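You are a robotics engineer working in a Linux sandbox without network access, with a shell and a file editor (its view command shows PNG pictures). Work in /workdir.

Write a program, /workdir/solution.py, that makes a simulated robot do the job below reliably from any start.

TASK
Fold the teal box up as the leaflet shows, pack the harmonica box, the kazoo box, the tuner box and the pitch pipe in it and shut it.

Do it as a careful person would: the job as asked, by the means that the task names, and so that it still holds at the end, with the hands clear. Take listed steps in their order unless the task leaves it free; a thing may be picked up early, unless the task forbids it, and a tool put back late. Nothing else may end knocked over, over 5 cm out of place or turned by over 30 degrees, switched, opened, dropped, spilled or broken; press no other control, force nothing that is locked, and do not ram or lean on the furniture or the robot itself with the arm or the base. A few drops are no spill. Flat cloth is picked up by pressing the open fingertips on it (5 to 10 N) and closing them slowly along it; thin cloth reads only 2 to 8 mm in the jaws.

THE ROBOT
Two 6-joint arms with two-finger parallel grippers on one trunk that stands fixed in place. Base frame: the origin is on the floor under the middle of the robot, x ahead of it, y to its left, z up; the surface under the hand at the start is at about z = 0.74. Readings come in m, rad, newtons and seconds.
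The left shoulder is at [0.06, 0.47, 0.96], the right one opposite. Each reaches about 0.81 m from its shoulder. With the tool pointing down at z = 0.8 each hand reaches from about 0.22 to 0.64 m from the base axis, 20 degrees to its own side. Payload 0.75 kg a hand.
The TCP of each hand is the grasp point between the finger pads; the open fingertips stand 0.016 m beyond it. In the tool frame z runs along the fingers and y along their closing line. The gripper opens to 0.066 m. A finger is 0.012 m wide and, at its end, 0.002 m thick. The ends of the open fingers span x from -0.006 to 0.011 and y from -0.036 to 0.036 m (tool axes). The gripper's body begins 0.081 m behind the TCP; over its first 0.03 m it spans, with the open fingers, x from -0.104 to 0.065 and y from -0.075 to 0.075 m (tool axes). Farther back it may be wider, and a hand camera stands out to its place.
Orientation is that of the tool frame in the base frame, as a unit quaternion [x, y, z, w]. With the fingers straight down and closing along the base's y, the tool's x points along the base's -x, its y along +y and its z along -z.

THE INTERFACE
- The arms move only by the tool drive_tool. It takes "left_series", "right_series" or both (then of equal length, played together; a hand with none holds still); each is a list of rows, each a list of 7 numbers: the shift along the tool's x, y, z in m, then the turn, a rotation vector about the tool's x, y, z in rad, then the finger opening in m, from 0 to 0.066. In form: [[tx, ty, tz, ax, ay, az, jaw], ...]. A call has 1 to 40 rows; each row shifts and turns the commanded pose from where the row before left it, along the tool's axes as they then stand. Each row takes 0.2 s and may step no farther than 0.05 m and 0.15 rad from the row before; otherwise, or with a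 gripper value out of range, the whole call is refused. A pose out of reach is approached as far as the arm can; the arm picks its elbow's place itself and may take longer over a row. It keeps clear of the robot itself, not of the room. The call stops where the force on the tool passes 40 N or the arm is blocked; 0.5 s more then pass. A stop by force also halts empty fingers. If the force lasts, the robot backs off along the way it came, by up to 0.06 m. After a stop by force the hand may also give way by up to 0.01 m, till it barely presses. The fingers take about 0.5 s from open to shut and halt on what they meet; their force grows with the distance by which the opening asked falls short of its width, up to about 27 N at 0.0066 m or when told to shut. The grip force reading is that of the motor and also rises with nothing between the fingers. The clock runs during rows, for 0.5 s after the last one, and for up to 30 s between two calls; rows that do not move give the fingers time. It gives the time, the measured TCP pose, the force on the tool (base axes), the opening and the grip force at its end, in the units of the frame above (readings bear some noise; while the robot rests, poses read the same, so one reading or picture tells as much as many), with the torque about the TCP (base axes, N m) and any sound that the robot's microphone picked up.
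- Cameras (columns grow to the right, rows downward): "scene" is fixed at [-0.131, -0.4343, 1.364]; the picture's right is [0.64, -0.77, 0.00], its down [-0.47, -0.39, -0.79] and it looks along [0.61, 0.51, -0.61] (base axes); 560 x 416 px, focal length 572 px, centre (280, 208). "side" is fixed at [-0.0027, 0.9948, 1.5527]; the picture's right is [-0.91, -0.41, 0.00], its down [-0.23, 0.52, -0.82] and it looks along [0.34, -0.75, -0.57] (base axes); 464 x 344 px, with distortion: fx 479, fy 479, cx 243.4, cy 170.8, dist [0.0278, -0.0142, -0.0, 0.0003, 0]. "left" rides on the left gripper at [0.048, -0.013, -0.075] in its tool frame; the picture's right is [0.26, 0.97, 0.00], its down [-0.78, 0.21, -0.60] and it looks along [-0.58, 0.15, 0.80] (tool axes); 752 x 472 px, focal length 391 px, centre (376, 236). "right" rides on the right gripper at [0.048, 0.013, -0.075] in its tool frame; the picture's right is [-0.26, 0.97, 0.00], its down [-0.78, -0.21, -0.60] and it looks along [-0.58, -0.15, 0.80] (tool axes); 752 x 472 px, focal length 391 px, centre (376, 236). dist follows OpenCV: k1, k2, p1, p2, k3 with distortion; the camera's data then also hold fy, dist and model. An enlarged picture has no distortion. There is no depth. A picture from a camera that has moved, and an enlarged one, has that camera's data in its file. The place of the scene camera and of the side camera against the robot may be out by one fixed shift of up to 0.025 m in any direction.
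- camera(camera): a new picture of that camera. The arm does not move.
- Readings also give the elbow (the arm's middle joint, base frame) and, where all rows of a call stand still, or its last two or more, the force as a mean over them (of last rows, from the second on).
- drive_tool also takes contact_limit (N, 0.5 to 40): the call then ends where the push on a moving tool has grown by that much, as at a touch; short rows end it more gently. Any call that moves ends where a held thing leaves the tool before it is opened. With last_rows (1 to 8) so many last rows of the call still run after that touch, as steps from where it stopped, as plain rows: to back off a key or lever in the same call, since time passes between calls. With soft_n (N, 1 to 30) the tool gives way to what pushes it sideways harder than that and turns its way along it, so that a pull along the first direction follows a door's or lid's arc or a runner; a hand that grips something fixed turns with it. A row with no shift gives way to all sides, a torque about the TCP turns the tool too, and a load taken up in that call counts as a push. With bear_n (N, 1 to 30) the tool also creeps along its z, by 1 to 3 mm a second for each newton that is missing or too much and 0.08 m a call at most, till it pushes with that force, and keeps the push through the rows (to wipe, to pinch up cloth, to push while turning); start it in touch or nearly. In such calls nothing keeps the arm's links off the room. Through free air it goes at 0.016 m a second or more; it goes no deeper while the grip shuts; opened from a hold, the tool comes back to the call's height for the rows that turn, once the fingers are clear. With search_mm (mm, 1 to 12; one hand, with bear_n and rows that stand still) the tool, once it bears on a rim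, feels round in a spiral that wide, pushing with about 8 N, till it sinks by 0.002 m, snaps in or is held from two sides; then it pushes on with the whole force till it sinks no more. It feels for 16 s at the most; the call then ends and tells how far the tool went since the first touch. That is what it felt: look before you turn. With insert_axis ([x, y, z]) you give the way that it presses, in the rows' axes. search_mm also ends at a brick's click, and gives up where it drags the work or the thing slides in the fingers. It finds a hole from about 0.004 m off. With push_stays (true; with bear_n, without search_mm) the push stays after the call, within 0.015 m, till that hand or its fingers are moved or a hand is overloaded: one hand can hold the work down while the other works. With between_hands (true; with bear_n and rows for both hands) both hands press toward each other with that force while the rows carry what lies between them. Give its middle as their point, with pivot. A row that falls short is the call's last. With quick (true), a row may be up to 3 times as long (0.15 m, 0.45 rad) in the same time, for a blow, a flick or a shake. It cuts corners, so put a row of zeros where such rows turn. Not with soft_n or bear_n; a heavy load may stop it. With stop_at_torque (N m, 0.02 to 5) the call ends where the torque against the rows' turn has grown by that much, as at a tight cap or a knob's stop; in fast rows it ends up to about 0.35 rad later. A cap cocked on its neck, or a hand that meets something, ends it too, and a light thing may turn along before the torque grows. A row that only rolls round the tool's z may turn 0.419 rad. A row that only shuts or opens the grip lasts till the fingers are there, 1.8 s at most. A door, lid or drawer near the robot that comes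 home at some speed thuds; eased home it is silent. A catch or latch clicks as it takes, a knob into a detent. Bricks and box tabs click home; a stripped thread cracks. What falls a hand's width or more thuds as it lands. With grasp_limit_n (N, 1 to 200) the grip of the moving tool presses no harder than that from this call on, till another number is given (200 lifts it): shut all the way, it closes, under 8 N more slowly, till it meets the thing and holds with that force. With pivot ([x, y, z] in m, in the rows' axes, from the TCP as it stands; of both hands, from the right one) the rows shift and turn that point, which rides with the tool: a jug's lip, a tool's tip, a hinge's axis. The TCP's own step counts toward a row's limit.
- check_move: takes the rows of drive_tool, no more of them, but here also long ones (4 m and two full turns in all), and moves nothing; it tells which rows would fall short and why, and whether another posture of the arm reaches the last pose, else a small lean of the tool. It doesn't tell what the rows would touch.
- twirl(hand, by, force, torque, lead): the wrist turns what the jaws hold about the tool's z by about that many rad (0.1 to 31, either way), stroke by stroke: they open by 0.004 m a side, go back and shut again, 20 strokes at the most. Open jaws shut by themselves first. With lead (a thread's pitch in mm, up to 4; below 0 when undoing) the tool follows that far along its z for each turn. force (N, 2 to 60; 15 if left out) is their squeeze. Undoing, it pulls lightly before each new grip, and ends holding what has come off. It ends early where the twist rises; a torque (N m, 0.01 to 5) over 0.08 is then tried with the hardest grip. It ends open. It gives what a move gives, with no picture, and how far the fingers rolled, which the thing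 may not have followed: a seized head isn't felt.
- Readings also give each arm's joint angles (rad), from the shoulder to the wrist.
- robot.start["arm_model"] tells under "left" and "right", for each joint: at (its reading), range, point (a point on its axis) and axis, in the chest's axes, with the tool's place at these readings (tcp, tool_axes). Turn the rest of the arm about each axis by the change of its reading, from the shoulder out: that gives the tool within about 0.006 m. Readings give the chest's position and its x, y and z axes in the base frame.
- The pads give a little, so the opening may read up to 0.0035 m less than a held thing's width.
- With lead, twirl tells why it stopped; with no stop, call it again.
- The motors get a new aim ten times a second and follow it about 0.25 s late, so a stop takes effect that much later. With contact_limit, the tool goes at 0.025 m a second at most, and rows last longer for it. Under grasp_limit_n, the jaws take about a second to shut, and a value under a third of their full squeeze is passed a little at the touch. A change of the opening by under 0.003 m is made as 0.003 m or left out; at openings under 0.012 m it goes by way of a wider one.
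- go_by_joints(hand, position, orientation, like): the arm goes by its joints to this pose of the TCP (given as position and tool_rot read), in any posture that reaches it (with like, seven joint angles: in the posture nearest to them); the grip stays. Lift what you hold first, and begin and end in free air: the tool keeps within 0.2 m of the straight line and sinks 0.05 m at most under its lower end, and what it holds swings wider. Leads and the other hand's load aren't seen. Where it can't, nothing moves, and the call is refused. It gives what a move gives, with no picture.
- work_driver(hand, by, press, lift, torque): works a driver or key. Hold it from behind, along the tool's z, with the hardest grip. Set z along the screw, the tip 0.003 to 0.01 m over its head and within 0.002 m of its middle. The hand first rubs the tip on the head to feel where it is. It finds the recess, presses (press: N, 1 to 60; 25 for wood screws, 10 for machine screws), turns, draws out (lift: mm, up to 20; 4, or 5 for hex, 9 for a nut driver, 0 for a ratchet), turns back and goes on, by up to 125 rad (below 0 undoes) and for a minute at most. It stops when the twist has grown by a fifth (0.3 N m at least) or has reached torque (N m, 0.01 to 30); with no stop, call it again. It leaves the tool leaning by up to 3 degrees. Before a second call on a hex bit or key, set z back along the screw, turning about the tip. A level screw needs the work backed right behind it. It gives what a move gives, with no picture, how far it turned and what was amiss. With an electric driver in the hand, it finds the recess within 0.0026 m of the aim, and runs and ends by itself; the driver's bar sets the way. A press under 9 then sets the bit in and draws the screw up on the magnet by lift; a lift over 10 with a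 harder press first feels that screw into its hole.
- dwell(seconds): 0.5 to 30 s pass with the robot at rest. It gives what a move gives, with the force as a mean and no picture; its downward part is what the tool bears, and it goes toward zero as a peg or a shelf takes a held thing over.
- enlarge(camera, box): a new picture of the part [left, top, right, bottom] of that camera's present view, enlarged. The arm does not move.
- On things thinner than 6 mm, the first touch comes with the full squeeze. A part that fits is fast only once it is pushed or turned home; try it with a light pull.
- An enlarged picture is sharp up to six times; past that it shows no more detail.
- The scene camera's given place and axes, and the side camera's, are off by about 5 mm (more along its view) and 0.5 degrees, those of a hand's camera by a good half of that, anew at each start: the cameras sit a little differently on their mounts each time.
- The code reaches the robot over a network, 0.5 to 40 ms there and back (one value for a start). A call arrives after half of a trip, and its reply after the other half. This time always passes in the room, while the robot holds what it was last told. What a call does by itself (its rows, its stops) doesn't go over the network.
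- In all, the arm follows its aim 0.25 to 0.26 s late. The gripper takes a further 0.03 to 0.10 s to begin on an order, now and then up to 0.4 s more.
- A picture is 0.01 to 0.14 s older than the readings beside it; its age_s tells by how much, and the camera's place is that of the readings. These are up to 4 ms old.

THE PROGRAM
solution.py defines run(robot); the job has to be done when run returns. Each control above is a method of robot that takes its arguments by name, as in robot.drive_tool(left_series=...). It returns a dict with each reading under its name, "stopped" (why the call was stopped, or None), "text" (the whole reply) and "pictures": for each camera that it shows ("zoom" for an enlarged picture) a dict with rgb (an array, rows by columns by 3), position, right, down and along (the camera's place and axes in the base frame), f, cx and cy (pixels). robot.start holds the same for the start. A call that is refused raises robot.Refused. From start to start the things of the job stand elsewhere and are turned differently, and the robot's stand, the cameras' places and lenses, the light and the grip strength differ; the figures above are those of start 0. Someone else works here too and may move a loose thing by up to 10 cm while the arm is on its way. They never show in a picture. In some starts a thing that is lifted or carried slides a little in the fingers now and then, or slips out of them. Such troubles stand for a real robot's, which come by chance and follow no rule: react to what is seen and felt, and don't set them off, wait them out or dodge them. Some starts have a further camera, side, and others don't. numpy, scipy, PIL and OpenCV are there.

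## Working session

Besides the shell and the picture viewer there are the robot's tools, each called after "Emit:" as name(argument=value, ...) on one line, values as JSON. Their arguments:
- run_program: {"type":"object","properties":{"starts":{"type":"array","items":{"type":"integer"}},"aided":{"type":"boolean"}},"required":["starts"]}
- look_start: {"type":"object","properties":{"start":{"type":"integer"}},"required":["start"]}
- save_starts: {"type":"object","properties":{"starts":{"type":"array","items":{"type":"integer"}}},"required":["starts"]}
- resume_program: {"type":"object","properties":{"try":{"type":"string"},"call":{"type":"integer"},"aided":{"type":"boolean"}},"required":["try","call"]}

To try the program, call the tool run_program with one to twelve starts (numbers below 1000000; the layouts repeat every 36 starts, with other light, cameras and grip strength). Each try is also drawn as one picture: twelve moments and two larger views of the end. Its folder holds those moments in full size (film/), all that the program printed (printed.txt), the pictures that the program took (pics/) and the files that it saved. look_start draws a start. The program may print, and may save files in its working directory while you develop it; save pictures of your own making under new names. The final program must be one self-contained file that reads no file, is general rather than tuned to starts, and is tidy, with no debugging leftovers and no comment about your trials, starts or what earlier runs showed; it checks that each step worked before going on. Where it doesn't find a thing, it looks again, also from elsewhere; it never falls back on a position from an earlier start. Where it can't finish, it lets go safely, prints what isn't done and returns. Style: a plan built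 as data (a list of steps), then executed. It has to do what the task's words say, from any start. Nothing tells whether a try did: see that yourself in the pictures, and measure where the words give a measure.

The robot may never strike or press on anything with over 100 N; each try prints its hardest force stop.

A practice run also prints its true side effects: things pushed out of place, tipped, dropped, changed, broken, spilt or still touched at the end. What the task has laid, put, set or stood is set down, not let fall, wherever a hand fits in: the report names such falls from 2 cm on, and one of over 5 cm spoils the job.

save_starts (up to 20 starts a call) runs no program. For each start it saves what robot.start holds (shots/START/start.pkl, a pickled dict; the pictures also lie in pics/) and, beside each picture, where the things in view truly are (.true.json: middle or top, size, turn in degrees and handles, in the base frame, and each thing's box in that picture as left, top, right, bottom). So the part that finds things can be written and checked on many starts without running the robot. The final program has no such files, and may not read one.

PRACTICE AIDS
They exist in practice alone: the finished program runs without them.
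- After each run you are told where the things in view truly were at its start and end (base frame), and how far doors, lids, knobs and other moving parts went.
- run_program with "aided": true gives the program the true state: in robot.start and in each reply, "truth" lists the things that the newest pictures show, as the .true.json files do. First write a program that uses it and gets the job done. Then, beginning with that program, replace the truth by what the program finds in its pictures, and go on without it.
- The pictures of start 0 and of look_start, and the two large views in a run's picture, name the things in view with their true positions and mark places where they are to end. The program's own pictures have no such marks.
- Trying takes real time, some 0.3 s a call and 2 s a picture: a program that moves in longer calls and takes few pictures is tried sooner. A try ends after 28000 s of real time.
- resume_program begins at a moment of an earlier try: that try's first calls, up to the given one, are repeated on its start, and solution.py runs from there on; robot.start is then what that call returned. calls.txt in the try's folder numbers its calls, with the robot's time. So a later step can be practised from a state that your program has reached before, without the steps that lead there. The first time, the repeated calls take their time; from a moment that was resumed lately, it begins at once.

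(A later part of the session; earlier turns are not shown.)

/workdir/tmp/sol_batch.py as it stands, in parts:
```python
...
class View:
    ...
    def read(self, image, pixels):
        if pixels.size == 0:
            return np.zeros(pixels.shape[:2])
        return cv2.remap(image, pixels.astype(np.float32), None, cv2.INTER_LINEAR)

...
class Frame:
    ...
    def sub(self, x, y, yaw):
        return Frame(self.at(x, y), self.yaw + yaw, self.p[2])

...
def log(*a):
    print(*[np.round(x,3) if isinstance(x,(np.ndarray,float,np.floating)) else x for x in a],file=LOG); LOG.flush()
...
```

```bash
cd /workdir && for s in 2 14 16 48 37 77 51; do echo "#### $s"; awk '/== 9 /{f=1} f{print} /== 10 |TROUBLE/{if(f&&++n>=1) exit}' runs/054_start$s/log.txt | cut -c1-150 | grep -v 'tell\|place\|freed\|above' | head -50; done
```

```text
#### 2
540 == 9 raise the front wall and roll the inner wall over box 367,197,0 LS=82 RS=82 LF=76 RF=77 LB=-7 RB=-6 WT=16 
545 look41 l 112/118 | LS=82~0.2 sd0.6 err 1,1,-0 
557 look42 l 133/138 box 375,191,0 | LS=81~0.3 sd1.2 err 1,1,-0 
562 look43 l 170/180 | FW=0~0.3 IW=18~1.1 sd0.6 err 1,2,-0 
571   bears left z 5.3 push 23 F [ 1. -4. 18.]
582   up 14,37 FW=15 WT=36 IW=10 r F[ -1  -2 -10] miss[-1  0  3]
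584   up 42,36 FW=40 r F[ -4 -12   3] miss[ 1 -3  1]
586   up 16,20 FW=16 WT=18 IW=3 r F[1 3 4] miss[-2 -2 -1]
591   up 41,36 FW=47 WT=29 IW=7 r F[ -5 -14   4] miss[2 2 4]
593   up 88,36 LS=77 RS=78 FW=88 LF=92 RF=92 r F[ -5 -12   5] miss[2 0 4]
594   up 87,55 FW=92 LF=98 RF=98 WT=34 IW=11 r F[ -7 -15  10] miss[0 0 1]
596   up 84,84 LS=80 LF=103 RF=103 WT=50 r F[-3 -9 16] miss[ 0 -2  4]
605 look44 l 33/36 WT=46 IW=8 |  sd2.8 err 5,6,-0 IW+46 LS+7 LF-13 RF-13
613   taken LS=86 RS=86 FW=89 LF=95 RF=95 WT=74 IW=21 gap 37.2 l F[ 2 -2 10] miss[ 2  3 -2] r F[0 1 0] miss[1 0 2]
621   eased WT=85 gap 34.3
   STOP stopped in row 9 (left hand): the held thing left the tool; the commanded pose is now the measured one
   STOP stopped in row 2 (left hand): the held thing left the tool; the commanded pose is now the measured one
   STOP stopped in row 4 (left hand): the held thing left the tool; the commanded pose is now the measured one
626   down box 374,204,0 LS=90 RS=90 LF=90 RF=90 WT=96 IW=62 z 13.8
626   curl gap 23.5
628   low box 383,194,1 WT=87 IW=73 z 14.5
631   curl box 384,197,0 WT=71 IW=109 gap 9.0
   SOUND heard: click, click
633   seat WT=80 IW=100 gap 14.0 z 14.0
645 look46 l 164/166 | FW=89~0.7 sd0.7 err 1,2,-0 
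645 == 10 press the tabs home box 385,196,0 LS=89 RS=89 FW=90 LF=90 RF=90 LB=-7 RB=-5 WT=80 IW=99 
#### 14
547 == 9 raise the front wall and roll the inner wall over box 377,196,-2 LS=82 RS=85 LF=77 RF=76 LB=-8 RB=-11 WT=18 
552 look42 l 105/105 | LS=82~0.2 sd0.6 err -4,2,1 
557 look43 l 162/183 | FW=-0~0.3 IW=18~0.4 sd0.7 err -4,2,1 
567   bears left z 5.7 push 23 F [ 4. -2. 23.]
578   up 13,37 FW=11 WT=46 IW=11 r F[-2 -4 -7] miss[4 3 8]
580   up 42,36 FW=36 r F[ -6 -15   3] miss[ 4 -1  1]
582   up 16,20 FW=15 WT=22 IW=1 r F[2 3 6] miss[-1 -1 -1]
586   up 41,36 RS=81 FW=46 WT=34 IW=5 r F[ -5 -11   4] miss[5 2 1]
588   up 88,36 LS=78 FW=90 LF=95 RF=95 r F[ -5 -11   7] miss[3 1 2]
590   up 87,55 LF=99 RF=99 WT=40 IW=8 r F[ -4 -10  10] miss[2 1 4]
592   up 84,84 LS=90 RS=90 FW=81 LF=90 RF=89 WT=93 IW=12 r F[-4 -5 14] miss[-4 -2 -4]
600 look44 l 40/44 IW=7 |  sd2.4 err -4,-1,1 
606   taken FW=85 gap 36.1 l F[ 4 -5  4] miss[ 0  2 -4] r F[ 3  6 -2] miss[1 0 4]
615   eased WT=94 gap 34.3
   STOP stopped in row 9 (left hand): the held thing left the tool; the commanded pose is now the measured one
620   down box 375,202,-2 FW=89 WT=97 IW=62 z 12.6
620   curl gap 25.5
621   low box 378,192,-1 WT=91 IW=68 z 6.3
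623   curl WT=69 IW=111 gap 8.8
   SOUND heard: click, click
625   seat box 381,193,-1 WT=81 IW=100 gap 14.7 z 8.2
637 look46 l 155/159 | FW=89~0.7 sd0.7 err -4,2,0 
637 == 10 press the tabs home box 381,193,-1 LS=89 RS=90 FW=90 LF=90 RF=90 LB=-8 RB=-11 WT=81 IW=98 
#### 16
529 == 9 raise the front wall and roll the inner wall over box 371,209,-1 LS=82 RS=83 LF=76 RF=76 LB=-9 RB=-8 WT=14 
534 look41 l 108/110 | LS=83~0.2 sd0.7 err -1,2,0 
547 look42 l 107/112 box 376,195,0 | LS=83~0.3 sd1.2 err -2,0,1 
552 look43 l 189/234 | FW=-0~0.3 IW=15~1.1 sd0.9 err -2,2,1 
563   bears left z 6.4 push 23 F [ 7. -5. 21.]
571   up 13,33 FW=9 WT=41 IW=14 r F[ 1 -3 -7] miss[2 1 3]
573   up 42,32 FW=40 WT=38 IW=11 r F[ -7 -16   2] miss[ 3 -1 -2]
575   up 16,16 FW=16 WT=19 IW=3 r F[2 2 4] miss[-3 -2 -3]
582   up 41,32 FW=45 WT=28 IW=6 r F[ -6 -13   4] miss[ 4 -1  0]
583   up 88,32 LS=77 RS=78 FW=92 LF=96 RF=96 r F[ -7 -12   6] miss[3 0 1]
585   up 87,55 LF=104 RF=104 WT=42 IW=10 r F[ -5 -12   9] miss[1 1 1]
587   up 84,84 LS=91 RS=91 FW=86 LF=96 RF=95 WT=94 r F[-4 -5 12] miss[-5 -1 -4]
595 look44 l 34/35 LF=89 RF=89 |  sd2.6 err -0,0,1 
603   taken gap 36.7 l F[ 1 -2  4] miss[-2  0 -2] r F[ 0 -1  2] miss[-1  2  3]
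611   eased gap 34.0
615   down box 372,201,0 FW=89 WT=97 IW=62 z 15.2
615   curl gap 25.0
616   low box 376,193,1 WT=90 IW=69 z 7.7
618   curl box 378,196,1 tilt1 WT=70 IW=110 gap 8.5
   SOUND heard: click, click
620   seat box 378,193,1 WT=81 IW=100 gap 14.5 z 10.0
631 look46 l 161/163 | FW=89~0.7 sd0.9 err -1,2,-0 
631 == 10 press the tabs home box 379,192,2 LS=89 RS=89 FW=90 LF=90 RF=90 LB=-9 RB=-8 WT=81 IW=98 
#### 48
548 == 9 raise the front wall and roll the inner wall over box 374,248,-1 LS=83 RS=79 LF=77 RF=77 LB=-11 WT=15 
553 look43 l 108/113 | LS=83~0.2 sd0.6 err -1,-2,-0 
565 look44 l 110/114 box 378,242,1 | LS=83~0.3 sd1.2 err -1,-3,-1 
570 look45 l 169/179 | FW=0~0.3 IW=19~1.1 sd0.8 err -0,-2,-0 
579   bears left z 6.8 push 23 F [-1. -4. 22.]
590   up 14,37 FW=14 WT=39 IW=13 r F[ -4 -10  -2] miss[5 0 4]
591   up 42,36 FW=43 WT=35 r F[ -6 -14   3] miss[ 5 -2 -1]
593   up 16,20 FW=18 WT=18 IW=4 r F[0 0 3] miss[ 0 -2 -2]
598   up 41,36 LS=80 FW=48 WT=28 IW=8 r F[ -6 -16   4] miss[5 1 3]
600   up 88,36 RS=76 FW=92 LF=96 RF=97 r F[ -6 -17   6] miss[4 0 3]
602   up 87,55 LF=105 RF=103 WT=39 r F[ -5 -15   9] miss[2 0 3]
603   up 84,84 RS=82 LF=110 RF=110 WT=63 IW=12 r F[ -4 -10  15] miss[ 2 -1  4]
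612 look46 l 30/31 LS=88 RS=88 FW=85 LF=89 RF=90 WT=84 IW=9 |  sd2.8 err -2,-3,-1 IW+7
617   taken FW=88 LF=92 RF=92 WT=87 gap 36.0 l F[-5  4  6] miss[ 1  1 -1] r F[-3 -7  4] miss[1 2 6]
626   eased WT=92 gap 33.8
630   down box 376,248,0 RF=90 WT=97 IW=62 z 16.7
630   curl gap 24.3
631   low box 381,241,2 WT=91 IW=67 z 12.9
634   curl box 381,244,2 WT=70 IW=111 gap 9.0
   SOUND heard: click, click
636   seat WT=80 IW=101 gap 14.3 z 13.3
646 look48 l 162/164 | FW=89~0.6 sd0.7 err -0,-2,-0 
646 == 10 press the tabs home box 383,242,1 LS=89 RS=89 FW=90 LF=90 RF=90 LB=-11 WT=80 IW=99 
#### 37
655 == 9 raise the front wall and roll the inner wall over box 350,193,0 LS=82 RS=84 LF=77 RF=76 LB=-9 RB=-9 WT=16 
660 look60 l 138/141 | LS=83~0.2 sd0.6 err -1,-1,0 
672 look61 l 110/112 box 375,173,1 | LS=83~0.3 sd1.2 err -0,-1,0 
677 look62 l 174/228 | FW=0~0.3 IW=17~1.1 sd0.8 err -1,0,0 
687   bears left z 6.4 push 23 F [ 6. -5. 21.]
698   up 14,36 FW=12 WT=39 IW=12 r F[ 0 -3 -8] miss[2 2 3]
700   up 42,35 FW=39 r F[ -7 -15   2] miss[ 5 -1  1]
702   up 16,19 FW=16 WT=19 IW=3 r F[1 3 5] miss[ 1 -1  0]
709   up 41,35 RS=81 FW=44 WT=28 IW=7 r F[ -5 -14   4] miss[ 4 -1  2]
710   up 88,35 LS=77 RS=78 FW=90 LF=94 RF=94 r F[ -5 -12   7] miss[4 0 1]
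712   up 87,55 LF=98 RF=98 WT=35 IW=11 r F[ -7 -14  10] miss[ 2 -2  2]
714   up 84,84 LS=80 LF=104 RF=104 WT=52 r F[ -5 -11  17] miss[ 2 -2  6]
723 look63 l 33/37 box 377,177,1 LF=98 RF=98 WT=43 IW=7 |  sd2.7 err -2,4,-0 IW+50 LS+7 LF-7 RF-7
728   taken LS=87 RS=87 LF=96 RF=96 WT=75 IW=19 gap 37.3 l F[ 4 -5 10] miss[1 0 0] r F[-1 -2  0] miss[3 1 4]
737   eased WT=80 gap 34.4
   STOP stopped in row 8 (left hand): the held thing left the tool; the commanded pose is now the measured one
   STOP stopped in row 6 (left hand): the held thing left the tool; the commanded pose is now the measured one
742   down box 373,186,1 LS=90 RS=90 LF=90 RF=90 WT=93 IW=66 z 13.9
742   curl gap 24.5
744   low box 377,180,3 LF=92 RF=92 WT=86 IW=76 z 6.5
746   curl tilt1 WT=70 IW=110 gap 8.6
   SOUND heard: click, click
748   seat box 380,180,2 WT=80 IW=101 gap 14.8 z 8.5
760 look65 l 148/159 LF=90 RF=90 | FW=90~0.6 sd0.7 err -1,2,0 
760 == 10 press the tabs home box 380,180,2 LS=90 RS=90 FW=90 LF=90 RF=90 LB=-9 RB=-9 WT=79 IW=100 
#### 77
539 == 9 raise the front wall and roll the inner wall over box 373,202,-1 LS=82 RS=85 LF=77 RF=76 LB=-7 RB=-11 WT=14 
544 look42 l 141/143 | LS=82~0.2 sd0.6 err -1,-1,1 
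555 look43 l 141/142 box 377,195,0 | LS=82~0.3 sd1.2 err -1,-1,1 
560 look44 l 225/253 | FW=0~0.3 IW=16~1.1 sd0.7 err -1,-0,1 
571   bears left z 7.8 push 23 F [ 2. -2. 23.]
580   up 14,35 FW=11 WT=38 IW=12 r F[-1 -4 -9] miss[ 2 -1  2]
582   up 42,34 FW=36 r F[ -8 -17   2] miss[ 4 -3 -1]
584   up 16,18 FW=14 WT=19 IW=4 r F[1 2 5] miss[-1 -1 -1]
589   up 41,34 RS=81 FW=45 WT=30 IW=8 r F[ -7 -15   4] miss[2 0 1]
591   up 88,34 LS=77 RS=79 FW=90 LF=95 RF=94 r F[ -6 -13   6] miss[2 1 1]
593   up 87,55 LF=99 RF=99 WT=38 IW=11 r F[ -6 -12  10] miss[0 1 3]
595   up 84,84 LS=90 RS=90 FW=83 LF=90 RF=89 WT=93 r F[-4 -8 13] miss[-6 -1 -4]
603 look45 l 40/41 WT=90 |  sd2.3 err -1,-1,0 
610   taken FW=86 WT=93 gap 36.2 l F[ 6 -8  4] miss[ 0  1 -5] r F[0 0 1] miss[1 1 3]
618   eased gap 34.0
621   down box 373,203,0 FW=90 WT=97 IW=61 z 14.2
621   curl gap 25.5
622   low box 379,194,2 RF=92 WT=89 IW=70 z 8.9
624   curl tilt1 WT=69 IW=111 gap 8.5
   SOUND heard: click, click
626   seat WT=81 IW=100 gap 14.5 z 10.4
637 look47 l 166/169 RF=90 | FW=89~0.7 sd0.7 err -1,-0,0 
637 == 10 press the tabs home box 380,195,1 LS=90 RS=90 FW=90 LF=90 RF=90 LB=-7 RB=-11 WT=81 IW=98 
#### 51
586 == 9 raise the front wall and roll the inner wall over box 381,195,0 LS=82 RS=86 LF=77 RF=76 LB=-11 RB=-14 WT=12 
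591 look43 l 117/119 | LS=82~0.2 sd0.6 err -8,2,0 
596 look44 l 268/280 | FW=0~0.3 IW=14~0.4 sd0.8 err -8,2,0 
608   bears left z 5.8 push 23 F [ 5. -4. 22.]
619   up 14,32 FW=10 WT=38 IW=13 r F[ 0 -4 -6] miss[ 3 -2  3]
620   up 42,31 FW=37 r F[ -8 -16   2] miss[ 2 -4 -2]
622   up 16,15 RS=84 FW=12 WT=20 IW=5 r F[-1 -2  4] miss[ 1 -2 -1]
627   up 41,31 FW=46 WT=28 IW=8 r F[ -6 -14   4] miss[2 1 0]
629   up 88,31 LS=78 RS=79 FW=91 LF=96 RF=95 r F[ -5 -12   6] miss[ 1  1 -1]
631   up 87,55 LF=102 RF=103 WT=42 IW=12 r F[ -5 -12  10] miss[-1  1  1]
633   up 84,84 LS=90 RS=90 FW=82 LF=91 RF=89 WT=93 IW=14 r F[-5 -8 12] miss[-7  0 -6]
641 look45 l 40/41 WT=90 IW=9 |  sd2.2 err -10,2,0 
650   taken FW=86 gap 36.2 l F[ 0 -1  4] miss[-2  1 -2] r F[ 0 -2  1] miss[2 2 4]
658   eased gap 34.0
   STOP stopped in row 15 (left hand): the held thing left the tool; the commanded pose is now the measured one
662   down box 379,202,0 FW=89 WT=97 IW=62 z 17.6
662   curl gap 23.2
664   low box 388,192,1 WT=92 IW=67 z 15.8
666   curl WT=70 IW=110 gap 8.9
   SOUND heard: click, click
669   seat WT=82 IW=99 gap 13.5 z 16.5
681 look47 l 170/171 | FW=89~0.6 sd0.8 err -8,2,0 
681 == 10 press the tabs home box 389,192,1 LS=89 RS=90 FW=90 LF=90 RF=90 LB=-11 RB=-14 WT=81 IW=98 
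```

```bash
cd /workdir && cat fr.sh fr2.sh mk.sh batch.sh par.sh; grep -n "CFG\|cfg" lsim.py | head -40; nproc; free -g | head -2
```

```text
# sh fr.sh "IW factors" START [extra CFG] [extra PAR] : local front tests
args=""; for f in $1; do args="$args
f$f:PAR='first=8 last=10 S=${S:-80} $4' BOX='(${BX:-0.372,0.2},0)' CFG='IW=$f var=0 $3':$2"; done
echo "$args" | tail -n +2 | xargs -d '\n' sh par.sh
for f in $1; do echo "--$f: $(sed -n '/== 9/,$p' tmp/f$f.txt | grep -v "place\|bears\|look\|tell\|^left\|^right\|^sim\|  up 1\|  up 4\|freed\|above" | sed 's/^[0-9]* *//; s/== 9 raise the front wall and roll the inner wall over//; s/== 10 press the tabs home/|/; s/ [LR]B=-*[0-9]*//g; s/ [LR]S=-*[0-9]*//g; s/ RF=-*[0-9]*//g; s/ [lr] F\[[^]]*\] miss\[[^]]*\]//g; s/TROUBLE.*Failed/TROUBLE/; s/STOP force \([0-9]*\).*/STOP/; s/^FAILED.*/FAILED/; s/box [-0-9,]*//; s/SOUND heard://' | tr '\n' ';' | tr -s ' ' | sed 's/\(TROUBLE[^;]*\).*/\1/; s/|.*== END/| END/' | cut -c1-${CUT:-700})"; done
# sh fr2.sh "IW factors" "PAR" : short form of fr.sh
CUT=2000 sh fr.sh "$1" ${ST:-7} "$3" "$2" | python3 -c "
import sys,re
for l in sys.stdin:
    z=re.findall(r'down[^;]* z ([\d.]+)',l); lows=re.findall(r'low[^;]* z ([\d.]+)',l); pre=l.split('click')[0]
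    print(l.split(':')[0],'down',z,'low',lows,'pins',pre.count('pinned'),'CLICK' if 'click' in l else 'none',re.findall(r'END.*(WT=\d+)',l),'TROUBLE'*('TROUBLE' in l),'stops',l.count('STOP'))"
cat core.py see.py job.py dev.py exp.py > solution.py
[ -n "$1" ] && OMP_NUM_THREADS=1 OPENBLAS_NUM_THREADS=1 python3 lsim.py $1 ${2:-0}
true
# sh batch.sh "starts" : local runs, two at a time, logs in tmp/L<start>.txt
cp solution.py tmp/sol_batch.py
echo $1 | tr ' ' '\n' | xargs -P 2 -I{} sh -c 'W={} SOL=/workdir/tmp/sol_batch.py OMP_NUM_THREADS=1 OPENBLAS_NUM_THREADS=1 python3 lsim.py {} ${SEED:-0} > tmp/L{}.txt 2>&1'
for s in $1; do echo "$s: $(grep -c STOP tmp/L$s.txt) stops; $(grep -h TOUCH tmp/L$s.txt | tr -d '\n' | sed 's/SOUND//g;s/  */ /g' | cut -c1-100) $(grep '^[0-9]* == ' tmp/L$s.txt | tail -2 | head -1 | cut -c1-32) $(grep FAILED tmp/L$s.txt | cut -c8-220)"; done
# sh par.sh "tag:ENV=.. ENV=..:start" ... : local runs two at a time -> tmp/<tag>.txt
cp solution.py tmp/sol_par.py
for a in "$@"; do echo "$a"; done | xargs -d '\n' -P 2 -I{} sh -c 'a="{}"; t=${a%%:*}; r=${a#*:}; e=${r%:*}; s=${r##*:}; eval "$e W=$t SOL=/workdir/tmp/sol_par.py OMP_NUM_THREADS=1 OPENBLAS_NUM_THREADS=1 python3 lsim.py $s > tmp/$t.txt 2>&1"'
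20:CFG=dict(var=0.15,soft=0.05,dbl=0.85,imp=40,k=3.0,my=1.45,mu=0.7,mut=0.45,mucc=0.5,noise=0.002,cal=0.0,hard=0.68,y0=14.5,grip=27)
21:for kv in os.environ.get('CFG','').split():
22:    k,v=kv.split('='); CFG[k]=float(v)
39:            kids=''.join(f'<body name="{k}"><joint name="{k}" pos="{v[1][0]/1000} {v[1][1]/1000} 0.0015" axis="{v[2][0]} {v[2][1]} 0" stiffness="{CFG["k"]*v[4]/1000}" frictionloss="{0.1*v[4]/1000}" damping="{0.12*v[4]/1000}" armature="{3e-3*v[4]/1000}" range="-3.1 3.1" limited="true"/>{panel(k,v[3],(150,170,30) if "ear" not in k and "wing" not in k else (120,200,110))}</body>' for k,v in PAN.items() if v[0]==n)
65:        xml=f'''<mujoco><compiler angle="radian" boundmass="0.0005" boundinertia="1e-7"/><option timestep="0.002" integrator="implicitfast" cone="elliptic" impratio="{CFG['imp']}" iterations="30"></option>
66:<default><geom solref="0.005 1" solimp="0.9 0.99 0.0005" condim="3"/><default class="card"><geom friction="{CFG['mucc']}" contype="1" conaffinity="7"/></default><default class="thing"><geom friction="0.35" contype="1" conaffinity="7"/></default>
67:<default class="left"><geom friction="{CFG['mu']}" contype="2" conaffinity="5" priority="2" solimp="0.9 0.98 0.001"/></default><default class="right"><geom friction="{CFG['mu']}" contype="4" conaffinity="3" priority="2" solimp="0.9 0.98 0.001"/></default></default>
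69:<worldbody><geom name="table" type="plane" size="2 2 1" pos="0 0 0.74" friction="{CFG['mut']}" priority="1" contype="1" conaffinity="7"/>{W}</worldbody><equality>{EQ}</equality><actuator>{ACT}</actuator></mujoco>'''
76:        s.cq=np.array([m.joint(k).qposadr[0] for k in PAN]); s.rest=np.zeros(len(PAN)); s.work=s.rest.copy(); s.wid=np.array([v[4] for v in PAN.values()])/1000; s.cj=[m.joint(k).id for k in PAN]; s.latched=False; s.str=np.array([CFG['dbl'] if k in('wall top','inner wall') else 1 for k in PAN])
77:        s.str=s.str*np.random.default_rng(1000*start+seed).uniform(1-CFG['var'],1+CFG['var'],len(PAN))*[CFG.get(SH[k],1) for k in PAN]
80:        s.noise={h:np.zeros(6) for h in HANDS}; s.cal={h:s.rng.normal(0,CFG['cal'],6) for h in HANDS}; s.mid={h:a.lag(a.q0)[0] for h,a in s.arm.items()}
81:        s.flim={h:CFG['grip'] for h in HANDS}; s.frames=[]; s.events=[]; s.seen=set()
93:        m,d=s.m,s.d; y0=np.radians(CFG['y0'])
100:            s.rest=np.minimum(np.maximum(s.rest,np.where(th>y0,(th-y0)/(1+CFG['hard']),th-y0)),th+y0); m.qpos_spring[s.cq]=s.rest
101:            s.work=np.maximum(s.work,s.rest); kk=CFG['my']*s.wid*(1-CFG['soft']*np.minimum(1,s.work/0.8))*s.str/(y0+CFG['hard']*s.work)
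138:        F0={h:s.wrench(h)[:3] for h in ser}; n1={h:s.rng.normal(0,CFG['noise'],6)*[.7,1,1,1,1,1] for h in ser}
141:            if grasp_limit_n: s.flim[h]=min(CFG['grip'],grasp_limit_n)
2
               total        used        free      shared  buff/cache   available
Mem:               3           0           3           0           0           3
```

```bash
cd /workdir && time sh fr2.sh "0.74 0.8" ""; cut -c1-170 tmp/f0.74.txt | tail -42
```

```text
--0.74 down ['21.1'] low ['12.9'] pins 3 none [] TROUBLE stops 1
--0.8 down ['23.5'] low ['14.9', '17.6'] pins 3 none [] TROUBLE stops 1
55 look4 l 109/109 | LS=80~0.2 sd1.7
66 look5 l 115/115 box 374,195,0 | LS=80~0.3 sd1.6
70 look6 l 170/170 | FW=0~0.3 IW=21~0.6 sd1.9
80   bears left z 5.4 push 23 F [ 0. -1. 34.]
87   up 14,40 FW=10 WT=11 IW=49 r F[  0  -3 -10] miss[ 1 -1  1]
89   up 42,39 FW=37 r F[ -7 -17   6] miss[ 1 -1  0]
91   up 16,23 FW=15 WT=2 IW=29 r F[-1 -2 10] miss[ 0 -1  0]
94   up 41,39 FW=39 WT=11 IW=47 r F[ -7 -17   8] miss[0 1 3]
96   up 88,39 FW=89 LF=90 RF=90 WT=8 IW=40 r F[ -7 -17  11] miss[0 2 4]
98   up 87,55 WT=12 IW=49 r F[ -6 -16  18] miss[-1  3  5]
100   up 84,84 FW=85 IW=88 r F[ -6 -13  25] miss[-1  0  3]
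107 look7 l 40/40 IW=90 |  sd2.9
108   freed r F[ 0 -1  7] miss[0 0 0]
111   above r F[ 0 -1  7] miss[0 0 1]
112   taken IW=94 gap 36.2 l F[ 4 -5  9] miss[-2 -2  0] r F[ 0 -1  7] miss[0 0 0]
120   eased WT=9 IW=99 gap 34.5
123   down LS=86 RS=86 FW=90 WT=28 IW=122 z 21.1
123   curl gap 28.0
125   low WT=38 IW=119 z 12.9
127   curl WT=55 IW=124 gap 8.3
128   seat LS=89 RS=89 WT=58 gap 14.2 z 15.6
133 look8 r 240/240 WT=53 IW=127 |  sd3.8
140   bears WT=56 IW=124 right z 53.5 push 24 F [-1. -3. 39.]
140   pinned r F[-1 -3 39] miss[ 0 -3 -1]
141   seat WT=62 IW=118 gap 14.6 z 12.5
152 look9 r 239/239 box 374,199,0 WT=54 IW=125 |  sd3.5
157   bears WT=57 right z 53.1 push 24 F [ 1.  3. 36.]
157   pinned r F[ 1  3 36] miss[ 0  0 -1]
158   seat WT=66 IW=114 gap 14.7 z 8.9
170 look10 r 233/233 tilt1 WT=56 IW=124 |  sd3.3
   STOP force 40 row 3/3 FW/leftf-1=27.5,7.7 WT/rightf1=16.8,6.5 WT/rightf-1=7.2,5.0 IW/leftf1=27.1,3.8 [ 1.13  0.89  
177   bears WT=59 IW=121 right z 52.9 push 19 F [-0. -1. 30.]
177   pinned r F[ 0 -1 30] miss[ 1 -2 -3]
178   seat WT=65 IW=115 gap 15.2 z 6.6
    tell [np.int64(123), np.int64(171), np.int64(157), np.int64(206)]
193 look12 l 133/133 LS=80 RS=82 FW=45 LF=77 RF=79 WT=31 IW=69 | FW=45~0.6 sd1.8
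193 TROUBLE close_front:1392 Failed('the inner wall is not in its slots')
FAILED run:1948 | carry_out:1842 Failed(Failed('the inner wall is not in its slots'))
199 == END box 372,198,0 LS=80 RS=82 FW=45 LF=77 RF=79 LB=-7 RB=-10 WT=31 IW=68 
left [0. 0. 0. 0. 0. 0. 0. 0. 0. 0. 0. 0.]
right [0. 0. 0. 0. 0. 0. 0. 0. 0. 0. 0. 0.]
sim 199s real 33s
real	0m34.163s
user	1m3.878s
sys	0m0.414s
```

```bash
cd /workdir && sed -n 88,135p lsim.py; sh fr2.sh "0.84 0.88" ""; for f in 0.8 0.84 0.88; do echo $f; cut -c1-150 tmp/f$f.txt | sed -n '/== 9/,$p' | grep "up \|taken\|eased\|down\|curl\|low\|seat" | head -16; done
```

```text
        for i,k in enumerate(PAN):
            if SH[k] in rest:
                v=rest[SH[k]]; v=v if isinstance(v,tuple) else (v,v); s.d.qpos[s.cq[i]]=np.radians(v[0]); s.rest[i]=np.radians(v[1])
        s.m.qpos_spring[s.cq]=s.rest; keep=s.d.qpos[:7].copy(); s.tick(0.5); s.d.qpos[:7]=keep; s.d.qvel[:]=0; s.tick(0.3)
    def tick(s,dt):
        m,d=s.m,s.d; y0=np.radians(CFG['y0'])
        for h in HANDS:
            i=s.act[h]; d.ctrl[i:i+6]=s.qa[h]+s.mid[h]+s.noise[h]+s.cal[h]; d.ctrl[i+6]=s.jaw[h]/2 if s.jaw[h]>1e-4 else -0.004
            m.actuator_forcerange[i+6]=[-2*s.flim[h],54]
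        for _ in range(int(round(dt/0.01))):
            mujoco.mj_step(m,d,5); th=d.qpos[s.cq]
            if os.environ.get('FINE') and float(os.environ['FINE'])<d.time<float(os.environ['FINE'])+0.3: print('%.2f %.1f'%(d.time,np.degrees(th[0])),d.solver_niter[0],[(np.round(c.frame[:3],2).tolist(),round(c.dist*1000,2)) for c in d.contact[:d.ncon] if 'leftf-1' in (m.geom(c.geom1).name,m.geom(c.geom2).name)],s.contacts())
            s.rest=np.minimum(np.maximum(s.rest,np.where(th>y0,(th-y0)/(1+CFG['hard']),th-y0)),th+y0); m.qpos_spring[s.cq]=s.rest
            s.work=np.maximum(s.work,s.rest); kk=CFG['my']*s.wid*(1-CFG['soft']*np.minimum(1,s.work/0.8))*s.str/(y0+CFG['hard']*s.work)
            if not getattr(s,'clicked',0) and th[6]>1.5 and th[7]>1.35 and th[7]+th[8]>3.08: s.clicked=1; s.events.append('heard: click')
            if s.latched: kk[6:9]=8
            m.jnt_stiffness[s.cj]=kk
            if s.latched: m.qpos_spring[s.cq[6:9]]=np.pi/2
            a,b=sorted((m.geom(c.geom1).name,m.geom(c.geom2).name))
            if any(k in a+b for k in('rail','cam','motor','d405','fore')) or (a[:5]=='leftf' and b[:6]=='rightf'):
                if (a,b) not in s.seen: s.seen.add((a,b)); s.events.append('TOUCH %s/%s t%.0f %s'%(a,b,d.time,[s.arm[h].fk(s.q(h))[0].round(2).tolist() for h in HANDS]))
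    def latch(s):
        s.latched=True; s.events.append('CLICK')
        for k in('front wall','wall top','inner wall'): s.m.joint(k).stiffness[0]=8; s.m.dof_damping[s.m.joint(k).dofadr[0]]=0.15
        s.m.qpos_spring[s.cq[6:9]]=np.pi/2
    def wrench(s,h):
        p,R,J=s.arm[h].jacobian(s.q(h)); i=s.act[h]
        a=s.m.joint(h+'0').dofadr[0]; tau=s.d.actuator_force[i:i+6]-KP*0.1*s.d.qvel[a:a+6]; Jw=J[:3,:3]+np.cross(J[3:,:3].T,-0.2*R[:,2]).T
        F=-np.linalg.solve(Jw.T,tau[:3])*[.6,.6,1]; return np.r_[F,-np.linalg.solve(J[3:,3:].T,tau[3:])+np.cross(-0.2*R[:,2],F)*0]
    def contacts(s,pat='f'):
        out={}; f=np.zeros(6); m,d=s.m,s.d
        for i in range(d.ncon):
            c=d.contact[i]; a,b=m.geom(c.geom1).name,m.geom(c.geom2).name; mujoco.mj_contactForce(m,d,i,f)
            k='table' if 'table' in a+b and 'f1' not in a+b and 'f-1' not in a+b else SH.get(a,a)+'/'+SH.get(b,b)
            if f[0]>0.05 and 'board' not in a+b: out[k]=out.get(k,0)+np.array([f[0],np.hypot(f[1],f[2])])
        return ' '.join('%s=%.1f,%.1f'%(k,*v) for k,v in out.items() if v[0]>0.5)
    def reply(s,stopped=None):
        r=dict(clock=s.d.time,stopped=stopped,text='\n'.join(['chest']+s.events),pictures={}); s.events=[]
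        for h in HANDS:
            p,R=s.arm[h].fk(s.q(h)); w=s.wrench(h)
            r.update({h+'_joint angles':np.insert(s.q(h),2,0),h+'_position':p,h+'_tool_rot':Rot.from_matrix(R).as_quat(),h+'_ft_force':w[:3],h+'_ft_torque':w[3:],
              h+'_finger_gap':s.d.qpos[s.jq[h]+6:s.jq[h]+8].sum(),h+'_grip_force':max(0,-s.d.actuator_force[s.act[h]+6]/2)})
        T=[]
        for n,b in [('teal box','base')]+[(k,k) for k in('harmonica box','kazoo box','tuner box','pitch pipe','goods board') if k in s.T]:
            B=s.d.body(b); R=B.xmat.reshape(3,3); T.append(dict(name=n,centre=list(B.xpos),yaw=np.degrees(np.arctan2(R[1,0],R[0,0])),tilt=round(np.degrees(np.arccos(min(1,R[2,2])))),size=s.T[n]['size']))
        r['truth']=T+[dict(name='teal box '+k,now=v) for k,v in s.angles().items()]
        return r
--0.84 down ['24.4'] low ['15.8', '18.4'] pins 3 none [] TROUBLE stops 1
--0.88 down ['25.5'] low ['16.4', '18.9'] pins 2 CLICK ['WT=74']  stops 0
0.8
87   up 14,38 FW=10 WT=11 IW=46 r F[  1  -2 -11] miss[ 1 -1  1]
89   up 42,37 FW=38 r F[ -7 -17   6] miss[ 1 -1  1]
91   up 16,21 FW=15 WT=2 IW=26 r F[-1 -2 10] miss[ 0 -1  0]
94   up 41,37 FW=40 WT=11 IW=43 r F[ -7 -17   8] miss[0 1 3]
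96   up 88,37 FW=90 LF=91 RF=90 WT=8 IW=37 r F[ -7 -17  11] miss[0 2 4]
98   up 87,55 WT=13 IW=46 r F[ -7 -16  18] miss[-1  3  5]
100   up 84,84 FW=86 IW=85 r F[ -6 -13  25] miss[-1  0  3]
112   taken IW=92 gap 36.2 l F[ 5 -6  9] miss[-2 -2  0] r F[ 0 -1  7] miss[0 0 0]
120   eased WT=10 IW=97 gap 34.5
123   down LS=85 RS=85 FW=90 WT=28 IW=119 z 23.5
123   curl gap 28.5
125   low WT=39 IW=117 z 14.9
127   curl WT=48 IW=124 gap 12.8
128   low box 376,191,0 LS=88 RS=88 WT=55 IW=121 z 17.6
130   curl box 375,194,0 IW=126 gap 8.2
131   seat IW=123 gap 14.3 z 15.9
0.84
87   up 14,37 FW=10 WT=12 IW=45 r F[  0  -2 -11] miss[ 1 -1  1]
89   up 42,36 FW=38 r F[ -7 -17   7] miss[ 1 -1  1]
91   up 16,20 FW=15 WT=2 IW=25 r F[-1 -2 10] miss[ 0 -1  0]
94   up 41,36 FW=41 WT=11 IW=41 r F[ -7 -17   8] miss[0 1 3]
96   up 88,36 FW=90 LF=90 RF=90 WT=8 IW=36 r F[ -6 -17  11] miss[0 2 4]
98   up 87,55 WT=14 IW=45 r F[ -7 -17  19] miss[-1  2  5]
100   up 84,84 FW=86 IW=82 r F[ -6 -12  25] miss[-1  0  4]
112   taken IW=90 gap 36.2 l F[ 5 -6  9] miss[-2 -2  0] r F[ 0 -1  7] miss[0 0 0]
120   eased IW=95 gap 34.5
123   down LS=85 RS=85 FW=90 WT=28 IW=118 z 24.4
123   curl gap 28.5
125   low WT=39 z 15.8
127   curl WT=46 IW=122 gap 15.1
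128   low box 375,192,0 LS=87 RS=87 WT=52 z 18.4
130   curl WT=55 IW=125 gap 8.2
131   seat WT=58 IW=122 gap 14.1 z 17.0
0.88
87   up 13,37 FW=10 WT=12 IW=43 r F[  0  -3 -11] miss[ 1 -1  1]
89   up 42,36 FW=39 r F[ -7 -17   7] miss[ 1 -1  1]
91   up 16,20 FW=16 WT=2 IW=24 r F[-1 -3 10] miss[ 0 -1  0]
95   up 41,36 FW=41 WT=11 IW=39 r F[ -7 -17   8] miss[0 1 4]
96   up 88,36 FW=89 LF=90 RF=90 IW=35 r F[ -6 -17  11] miss[0 2 3]
98   up 87,55 LF=93 RF=93 WT=15 IW=43 r F[ -7 -17  19] miss[-1  2  5]
100   up 84,84 FW=85 LF=89 RF=89 WT=27 IW=71 r F[ -6 -12  25] miss[-1  0  3]
112   taken IW=77 gap 36.3 l F[ 5 -6  9] miss[-1 -2  0] r F[ 0 -1  7] miss[0 0 0]
120   eased IW=81 gap 34.8
123   down LS=85 RS=85 FW=90 LF=91 RF=91 WT=32 IW=114 z 25.5
123   curl gap 28.0
125   low WT=41 z 16.4
127   curl WT=46 IW=120 gap 15.5
128   low box 375,192,0 LS=87 RS=87 WT=52 z 18.9
130   curl WT=55 IW=124 gap 8.3
132   seat WT=59 IW=121 gap 14.1 z 17.6
```

```bash
cd /workdir && for r in 051 054; do for d in runs/${r}_start*; do python3 - $d <<'E'
import sys,re
L=open(sys.argv[1]+'/log.txt').read().split('\n')
out=[]
for i,l in enumerate(L):
    if 'laid' in l:
        j=i-1; st=[]
        while 'STOP' in L[j]: st.append(re.sub(r'.*row (\d+).*?: (\S+ \S+).*',r'\1:\2',L[j])); j-=1
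        if st: out.append((l[:60],st))
print(sys.argv[1],sum('laid' in l for l in L),out)
E
done; done; sed -n '/== 5/,/TROUBLE/p' runs/054_start10/log.txt | cut -c1-220 | tail -22
```

```text
runs/051_start11 4 []
runs/051_start15 4 []
runs/051_start19 4 [('205   laid 152 LS=138 LF=-7 LB=-7 ', ['10:the force'])]
runs/051_start36 4 []
runs/051_start39 5 [('248   laid 152 LS=143 LF=-16 LB=-16 ', ['8:the force']), ('952   laid 166 box 422,118,3 LW=155 ', ['10:the force'])]
runs/051_start41 4 []
runs/051_start42 4 []
runs/051_start44 4 [('212   laid 152 LS=143 LF=-17 LB=-17 ', ['10:the force'])]
runs/051_start45 4 [('200   laid 152 LS=142 LF=-12 LB=-12 ', ['10:the force'])]
runs/051_start48 2 []
runs/051_start53 4 [('307   laid 152 box 404,268,2 LS=142 LF=-14 LB=-14 ', ['10:the force'])]
runs/051_start7 4 [('180   laid 152 LS=141 LF=-9 LB=-9 ', ['10:the force'])]
runs/054_start10 3 [('337   laid 152 box 294,225,-7 tilt1 RS=1 ', ['10:the held'])]
runs/054_start14 4 []
runs/054_start16 4 []
runs/054_start18 2 []
runs/054_start2 4 []
runs/054_start37 4 []
runs/054_start40 2 []
runs/054_start48 4 []
runs/054_start49 2 []
runs/054_start51 4 []
runs/054_start53 2 []
runs/054_start77 4 [('197   laid 152 LS=142 LF=-13 LB=-13 ', ['9:the force'])]
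   STOP stopped in row 10 (left hand): the held thing left the tool; the commanded pose is now the measured one
337   laid 152 box 294,225,-7 tilt1 RS=1 
347 look30 l BAD 0/98 box 310,220,-3 RS=18 | RS=77~9.0 sd3.3 err 77,-21,3 RS+59 RF-6 RB-6
351 look31 l BAD 42/80 | RS=77~1.6 sd1.5 err 77,-21,3 RS+59 RF-6 RB-6
357 look32 l BAD 26/246 | RS=77~2.9 sd2.6 err 77,-21,3 RS+59 RF-6 RB-6
spot box [-0.054  0.012  0.   ] 0 0.674
368 look36 l 182/185 | RS=23~1.9 sd0.9 err 9,2,0 RS+5
    touch z -0.2 press 19 F 26 u 0.3 gap 62.4 of 61.0 grip 6
390   fold 81 RS=77 LF=-5 gap 50.2 of 50.1
397 look37 l 119/119 RS=28 | RS=29~1.2 sd1.1 err 9,3,0 
    touch z 0.5 press 23 F 27 u -0.5 gap 57.0 of 56.4 grip 6
415   fold 83 RS=93 gap 38.2 of 45.3
424 look38 l 107/107 box 307,221,-3 RS=40 | RS=41~0.7 sd1.2 err 9,3,0 
    touch z -0.1 press 19 F 25 u -0.5 gap 56.0 of 60.4 grip 2
436   fold 117 RS=122 gap 24.3 of 28.7
444 look39 l 87/88 RS=61 | RS=62~0.7 sd1.3 err 10,2,0 
458   laid 158 box 295,228,-5 RS=145 RF=-16 RB=-16 
468 look40 l 98/98 box 306,225,-3 RS=81 RF=-6 RB=-6 | RS=82~0.3 sd1.0 err 10,2,-0 
468 == 6 turn the left front ear in box 306,225,-3 LS=81 RS=81 LF=-5 RF=-6 LB=-8 RB=-6 
    place [0.375 0.195] 0 cost 4 slack [16]
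472 look41 l 105/121 | LS=81~0.3 sd0.9 err 10,2,-0 
472 TROUBLE carry:1017 | go:833 | travel:260 | play:221 Unreachable("left hand would fall short: row 3, 4 (row 3: the arm would meet the robot's body; short by 0.019 m and 0.035 rad; no clear posture reaches the last pos
```

```bash
cd /workdir && sed -n '/== 8/,$p' runs/054_start53/log.txt | cut -c1-260 | head -60; grep -h TROUBLE runs/054_start10/log.txt | cut -c1-420 | head -2
```

```text
503 == 8 bend the inner wall box 366,254,2 LS=82 RS=81 LF=76 RF=77 LB=-10 RB=-5 
508 look39 l 181/187 | IW=-1~0.5 sd0.8 err -0,1,-0 
    touch z 1.4 press 12 F 18 u -5.3 gap 58.0 of 62.5 grip 9
525   fold 38 WT=24 IW=13 gap 50.4 of 56.6
532 look40 l 202/207 WT=7 IW=-1 | IW=6~0.5 sd0.8 err -1,2,-0 
    touch z 1.0 press 20 F 26 u -0.4 gap 59.0 of 60.2 grip 9
554   fold 52 WT=41 IW=14 gap 52.5 of 56.4
561 look41 l 152/157 box 364,259,2 WT=15 IW=-1 | IW=15~0.5 sd0.8 err -1,2,-0 
561 == 9 raise the front wall and roll the inner wall over box 364,259,2 LS=82 RS=81 LF=76 RF=77 LB=-10 RB=-5 WT=15 
    place [0.345 0.245] 0 cost 58 slack [26, 114]
566 look42 l 134/139 | LS=82~0.2 sd0.6 err -0,2,-0 
582 look43 l 110/114 box 344,244,0 | LS=82~0.3 sd1.2 err 0,2,0 
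586 look44 l 197/238 | FW=0~0.3 IW=16~1.1 sd0.7 err 1,1,0 
597   bears left z 6.4 push 23 F [ 4. -6. 19.]
608   up 14,34 WT=12 r F[ 0  1 -8] miss[-2  3  5]
610   up 42,33 r F[ -6 -15   2] miss[-2  1  3]
612   up 16,17 r F[1 2 5] miss[ 1 -2  0]
618   up 41,33 r F[ -6 -13   4] miss[-3  5  3]
620   up 88,33 r F[ -5 -14   5] miss[-5  4  1]
622   up 87,55 r F[ -8 -18   4] miss[ -7  -4 -13]
623   up 84,84 LS=92 LF=70 r F[ -5 -16  12] miss[  1 -10 -14]
632 look45 l 25/37 |  sd4.7 err 3,2,0 FW+85 IW+89 LF+22 RF+14
633   freed r F[0 1 4] miss[-1  0  0]
638   above r F[1 4 4] miss[0 0 0]
640   taken RF=82 gap 35.9 l F[ 2 -2  4] miss[-1  0 -2] r F[1 4 4] miss[0 0 1]
648   eased LS=82 RF=88 gap 33.0
651   down RF=94 z 12.6
651   curl gap 23.1
652   low RF=84 z 6.2
654   curl box 346,240,3 tilt3 RF=93 gap 1.8
656   seat box 346,232,3 gap 7.0 z 6.0
662 look46 r 176/233 box 346,236,3 tilt2 |  sd1.3 err 0,2,0 FW+90 IW+168 LF+22 RS+8
671   bears tilt2 LS=77 LF=14 right z 51.0 push 24 F [1. 2. 9.]
671   pinned tilt2 r F[1 2 9] miss[ -4 -21 -45]
672   seat gap 6.8 z 6.6
685 look47 r BAD 130/228 tilt2 LF=39 |  sd1.3 err -3,5,-1 FW+90 IW+168 LS+14 LF+51 RS+9
694   bears tilt2 LS=73 LF=9 right z 51.0 push 24 F [ -5. -12.  10.]
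694   pinned tilt2 r F[ -6 -12  10] miss[ -9 -20 -46]
695   seat RF=96 gap 6.5 z 5.4
708 look48 r BAD 113/221 tilt2 LF=33 |  sd1.3 err -3,5,-1 FW+90 IW+168 LS+17 LF+57 RS+10
716   bears tilt2 RS=78 LF=10 right z 51.0 push 24 F [3. 7. 8.]
716   pinned tilt2 r F[3 6 8] miss[ -8 -21 -46]
718   seat box 343,235,5 LF=7 gap 6.2 z 4.1
    tell [np.int64(-53), np.int64(64), np.int64(-17), np.int64(-59)]
735 look50 l 146/152 box 342,239,5 LF=31 RF=77 | FW=-0~0.9 sd0.7 err 0,2,0 
735 TROUBLE close_front:1392 Failed('the inner wall is not in its slots')
747 look51 l 107/109 |  sd1.1 err -0,2,0 
    place [0.355 0.25 ] 0 cost 59 slack [18, 110]
754 look52 l 94/101 | LS=71~0.3 sd0.8 err 0,2,0 
754 TROUBLE carry:1017 | go:833 | travel:260 | play:221 Unreachable("left hand would fall short: row 4 (row 4: the arm would meet the robot's body; short by 0.023 m and 0.07 rad; no clear posture reaches the last pose from here)")
764 look53 l 113/115 |  sd1.1 err 2,1,0 
    place [0.355 0.25 ] 0 cost 59 slack [18, 110]
771 look54 l 94/103 | LS=71~0.3 sd0.8 err 1,1,0 
771 TROUBLE carry:1017 | go:833 | travel:260 | play:221 Unreachable("left hand would fall short: row 4 (row 4: the arm would meet the robot's body; short by 0.022 m and 0.07 rad; no clear posture reaches the last pose from here)")
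781 look55 l 109/112 |  sd1.1 err 1,2,-0 
    place [0.355 0.25 ] 0 cost 59 slack [18, 110]
787 look56 l 94/101 | LS=71~0.3 sd0.8 err 1,1,0 
787 TROUBLE carry:1017 | go:833 | travel:260 | play:221 Unreachable("left hand would fall short: row 4 (row 4: the arm would meet the robot's body; short by 0.023 m and 0.07 rad; no clear posture reaches the last pose from here; it does with the tool turned by
FAILED run:1948 | carry_out:1842 Failed(Unreachable("left hand would fall short: row 4 (row 4: the arm would meet the robot's body; short by 0.023 m and 0.07 rad; no clear posture reaches the last pose from here; it does with the tool turned by [-0.07, 0.524, 
794 == END box 342,239,5 LS=71 RS=80 LF=31 RF=77 LB=-9 RB=-5 WT=12 
472 TROUBLE carry:1017 | go:833 | travel:260 | play:221 Unreachable("left hand would fall short: row 3, 4 (row 3: the arm would meet the robot's body; short by 0.019 m and 0.035 rad; no clear posture reaches the last pose from here)")
489 TROUBLE carry:1017 | go:833 | travel:260 | play:221 Unreachable("left hand would fall short: row 3, 4 (row 3: the arm would meet the robot's body; short by 0.019 m and 0.035 rad; no clear posture reaches the last pose from here)")
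```

```bash
cd /workdir && sed -n '/== 9/,/TROUBLE/p' runs/051_start48/log.txt | cut -c1-170 | head -24; diff <(sed -n '/^def push_front_over/,/^def pinched/p' job_051.py) <(sed -n '/^def push_front_over/,/^def pinched/p' job.py); for d in runs/051_start*; do grep -h -m1 "  up 1" $d/log.txt | cut -c1-100; done
```

```text
617 == 9 raise the front wall and roll the inner wall over box 372,250,0 LS=84 RS=80 LF=76 RF=76 LB=-13 WT=7 IW=14 
    place [0.375 0.235] 0 cost 40 slack [24, 85]
622 look48 l 133/135 | LS=84~0.2 sd0.6 err -0,-2,-0 
634 look49 l 142/144 box 374,239,1 | LS=84~0.3 sd1.2 err -1,-2,-1 
639 look50 l 230/239 | FW=-0~0.3 IW=21~1.1 sd0.7 err -1,-2,-1 
649   bears left z 6.7 push 23 F [ 6. -5. 21.]
   STOP stopped in row 1 (right hand): the force on the tool passed its limit at 40 N (the readings are from after the
660   up 13,40 FW=14 WT=22 IW=32 r F[ -6 -14   1] miss[ 2 -2  1]
662   up 42,39 FW=40 IW=30 r F[ -6 -19   2] miss[ 4 -6 -3]
664   up 16,23 FW=13 WT=10 IW=17 r F[1 1 4] miss[ 0 -3 -4]
670   up 41,39 box 376,243,1 LS=81 FW=45 WT=16 IW=25 r F[ -5 -14   3] miss[2 0 1]
672   up 88,39 box 375,247,0 LS=78 RS=76 FW=87 LF=89 RF=89 r F[ -6 -15   5] miss[4 0 2]
674   up 87,55 FW=91 LF=94 RF=94 r F[ -5 -14  10] miss[ 1 -1  1]
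676   up 84,84 LF=97 WT=22 IW=28 r F[-2 -7 20] miss[ 1 -1 10]
684 look51 l 34/34 LF=94 |  sd2.8 err 3,-2,-0 IW+53 LS+9
686   freed r F[ 5 10  4] miss[ 0 -4 -2]
690   above WT=19 r F[4 7 6] miss[ 0 -5 -1]
692   taken IW=44 gap 36.5 l F[ 10 -11   9] miss[ 7 -9 15] r F[-2 -5  4] miss[-1 -7 -5]
700   eased RS=78 WT=25 IW=51 gap 33.5
704   down LS=81 RS=81 FW=89 LF=89 RF=89 WT=20 IW=96 z 50.7
707   eased FW=80 IW=86 gap 31.8
711   down LS=85 RS=85 FW=89 WT=29 IW=116 z 31.9
711   curl gap 25.7
713   low box 376,237,0 WT=32 IW=120 z 22.2
30c30
<         job.move('right', under(*first, 14) if wall + top > 75 else on(edge[0] - 14, edge[1] - depth, 25))
---
>         job.move('right', under(*first, 14) if wall + top > 75 else on(edge[0] - 14, edge[1] - depth + 6, 25))
574   up 14,36 FW=13 WT=39 IW=9 r F[ 0 -3 -9] miss[ 3 -1  3]
570   up 14,33 FW=10 WT=37 IW=11 r F[-3 -5 -6] miss[ 1 -2  1]
625   up 14,33 FW=14 WT=38 IW=10 r F[-1 -4 -8] miss[4 0 5]
601   up 14,33 FW=10 WT=39 IW=14 r F[ 1 -3 -8] miss[5 1 5]
665   up 14,34 FW=13 WT=39 IW=10 r F[-1 -2 -9] miss[2 0 1]
591   up 13,33 FW=9 WT=35 IW=10 r F[-2 -4 -8] miss[ 2 -4  0]
573   up 14,37 FW=15 WT=36 IW=11 r F[-1 -2 -8] miss[ 3 -1  2]
613   up 13,35 FW=13 WT=38 IW=13 r F[ 2 -2 -6] miss[3 1 5]
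618   up 14,37 FW=15 WT=37 IW=11 r F[  0  -2 -10] miss[4 0 4]
660   up 13,40 FW=14 WT=22 IW=32 r F[ -6 -14   1] miss[ 2 -2  1]
701   up 14,38 FW=15 WT=35 IW=11 r F[-3 -9 -3] miss[ 1 -1  0]
553   up 14,38 FW=13 WT=41 IW=15 r F[-1 -4 -8] miss[5 2 4]
```

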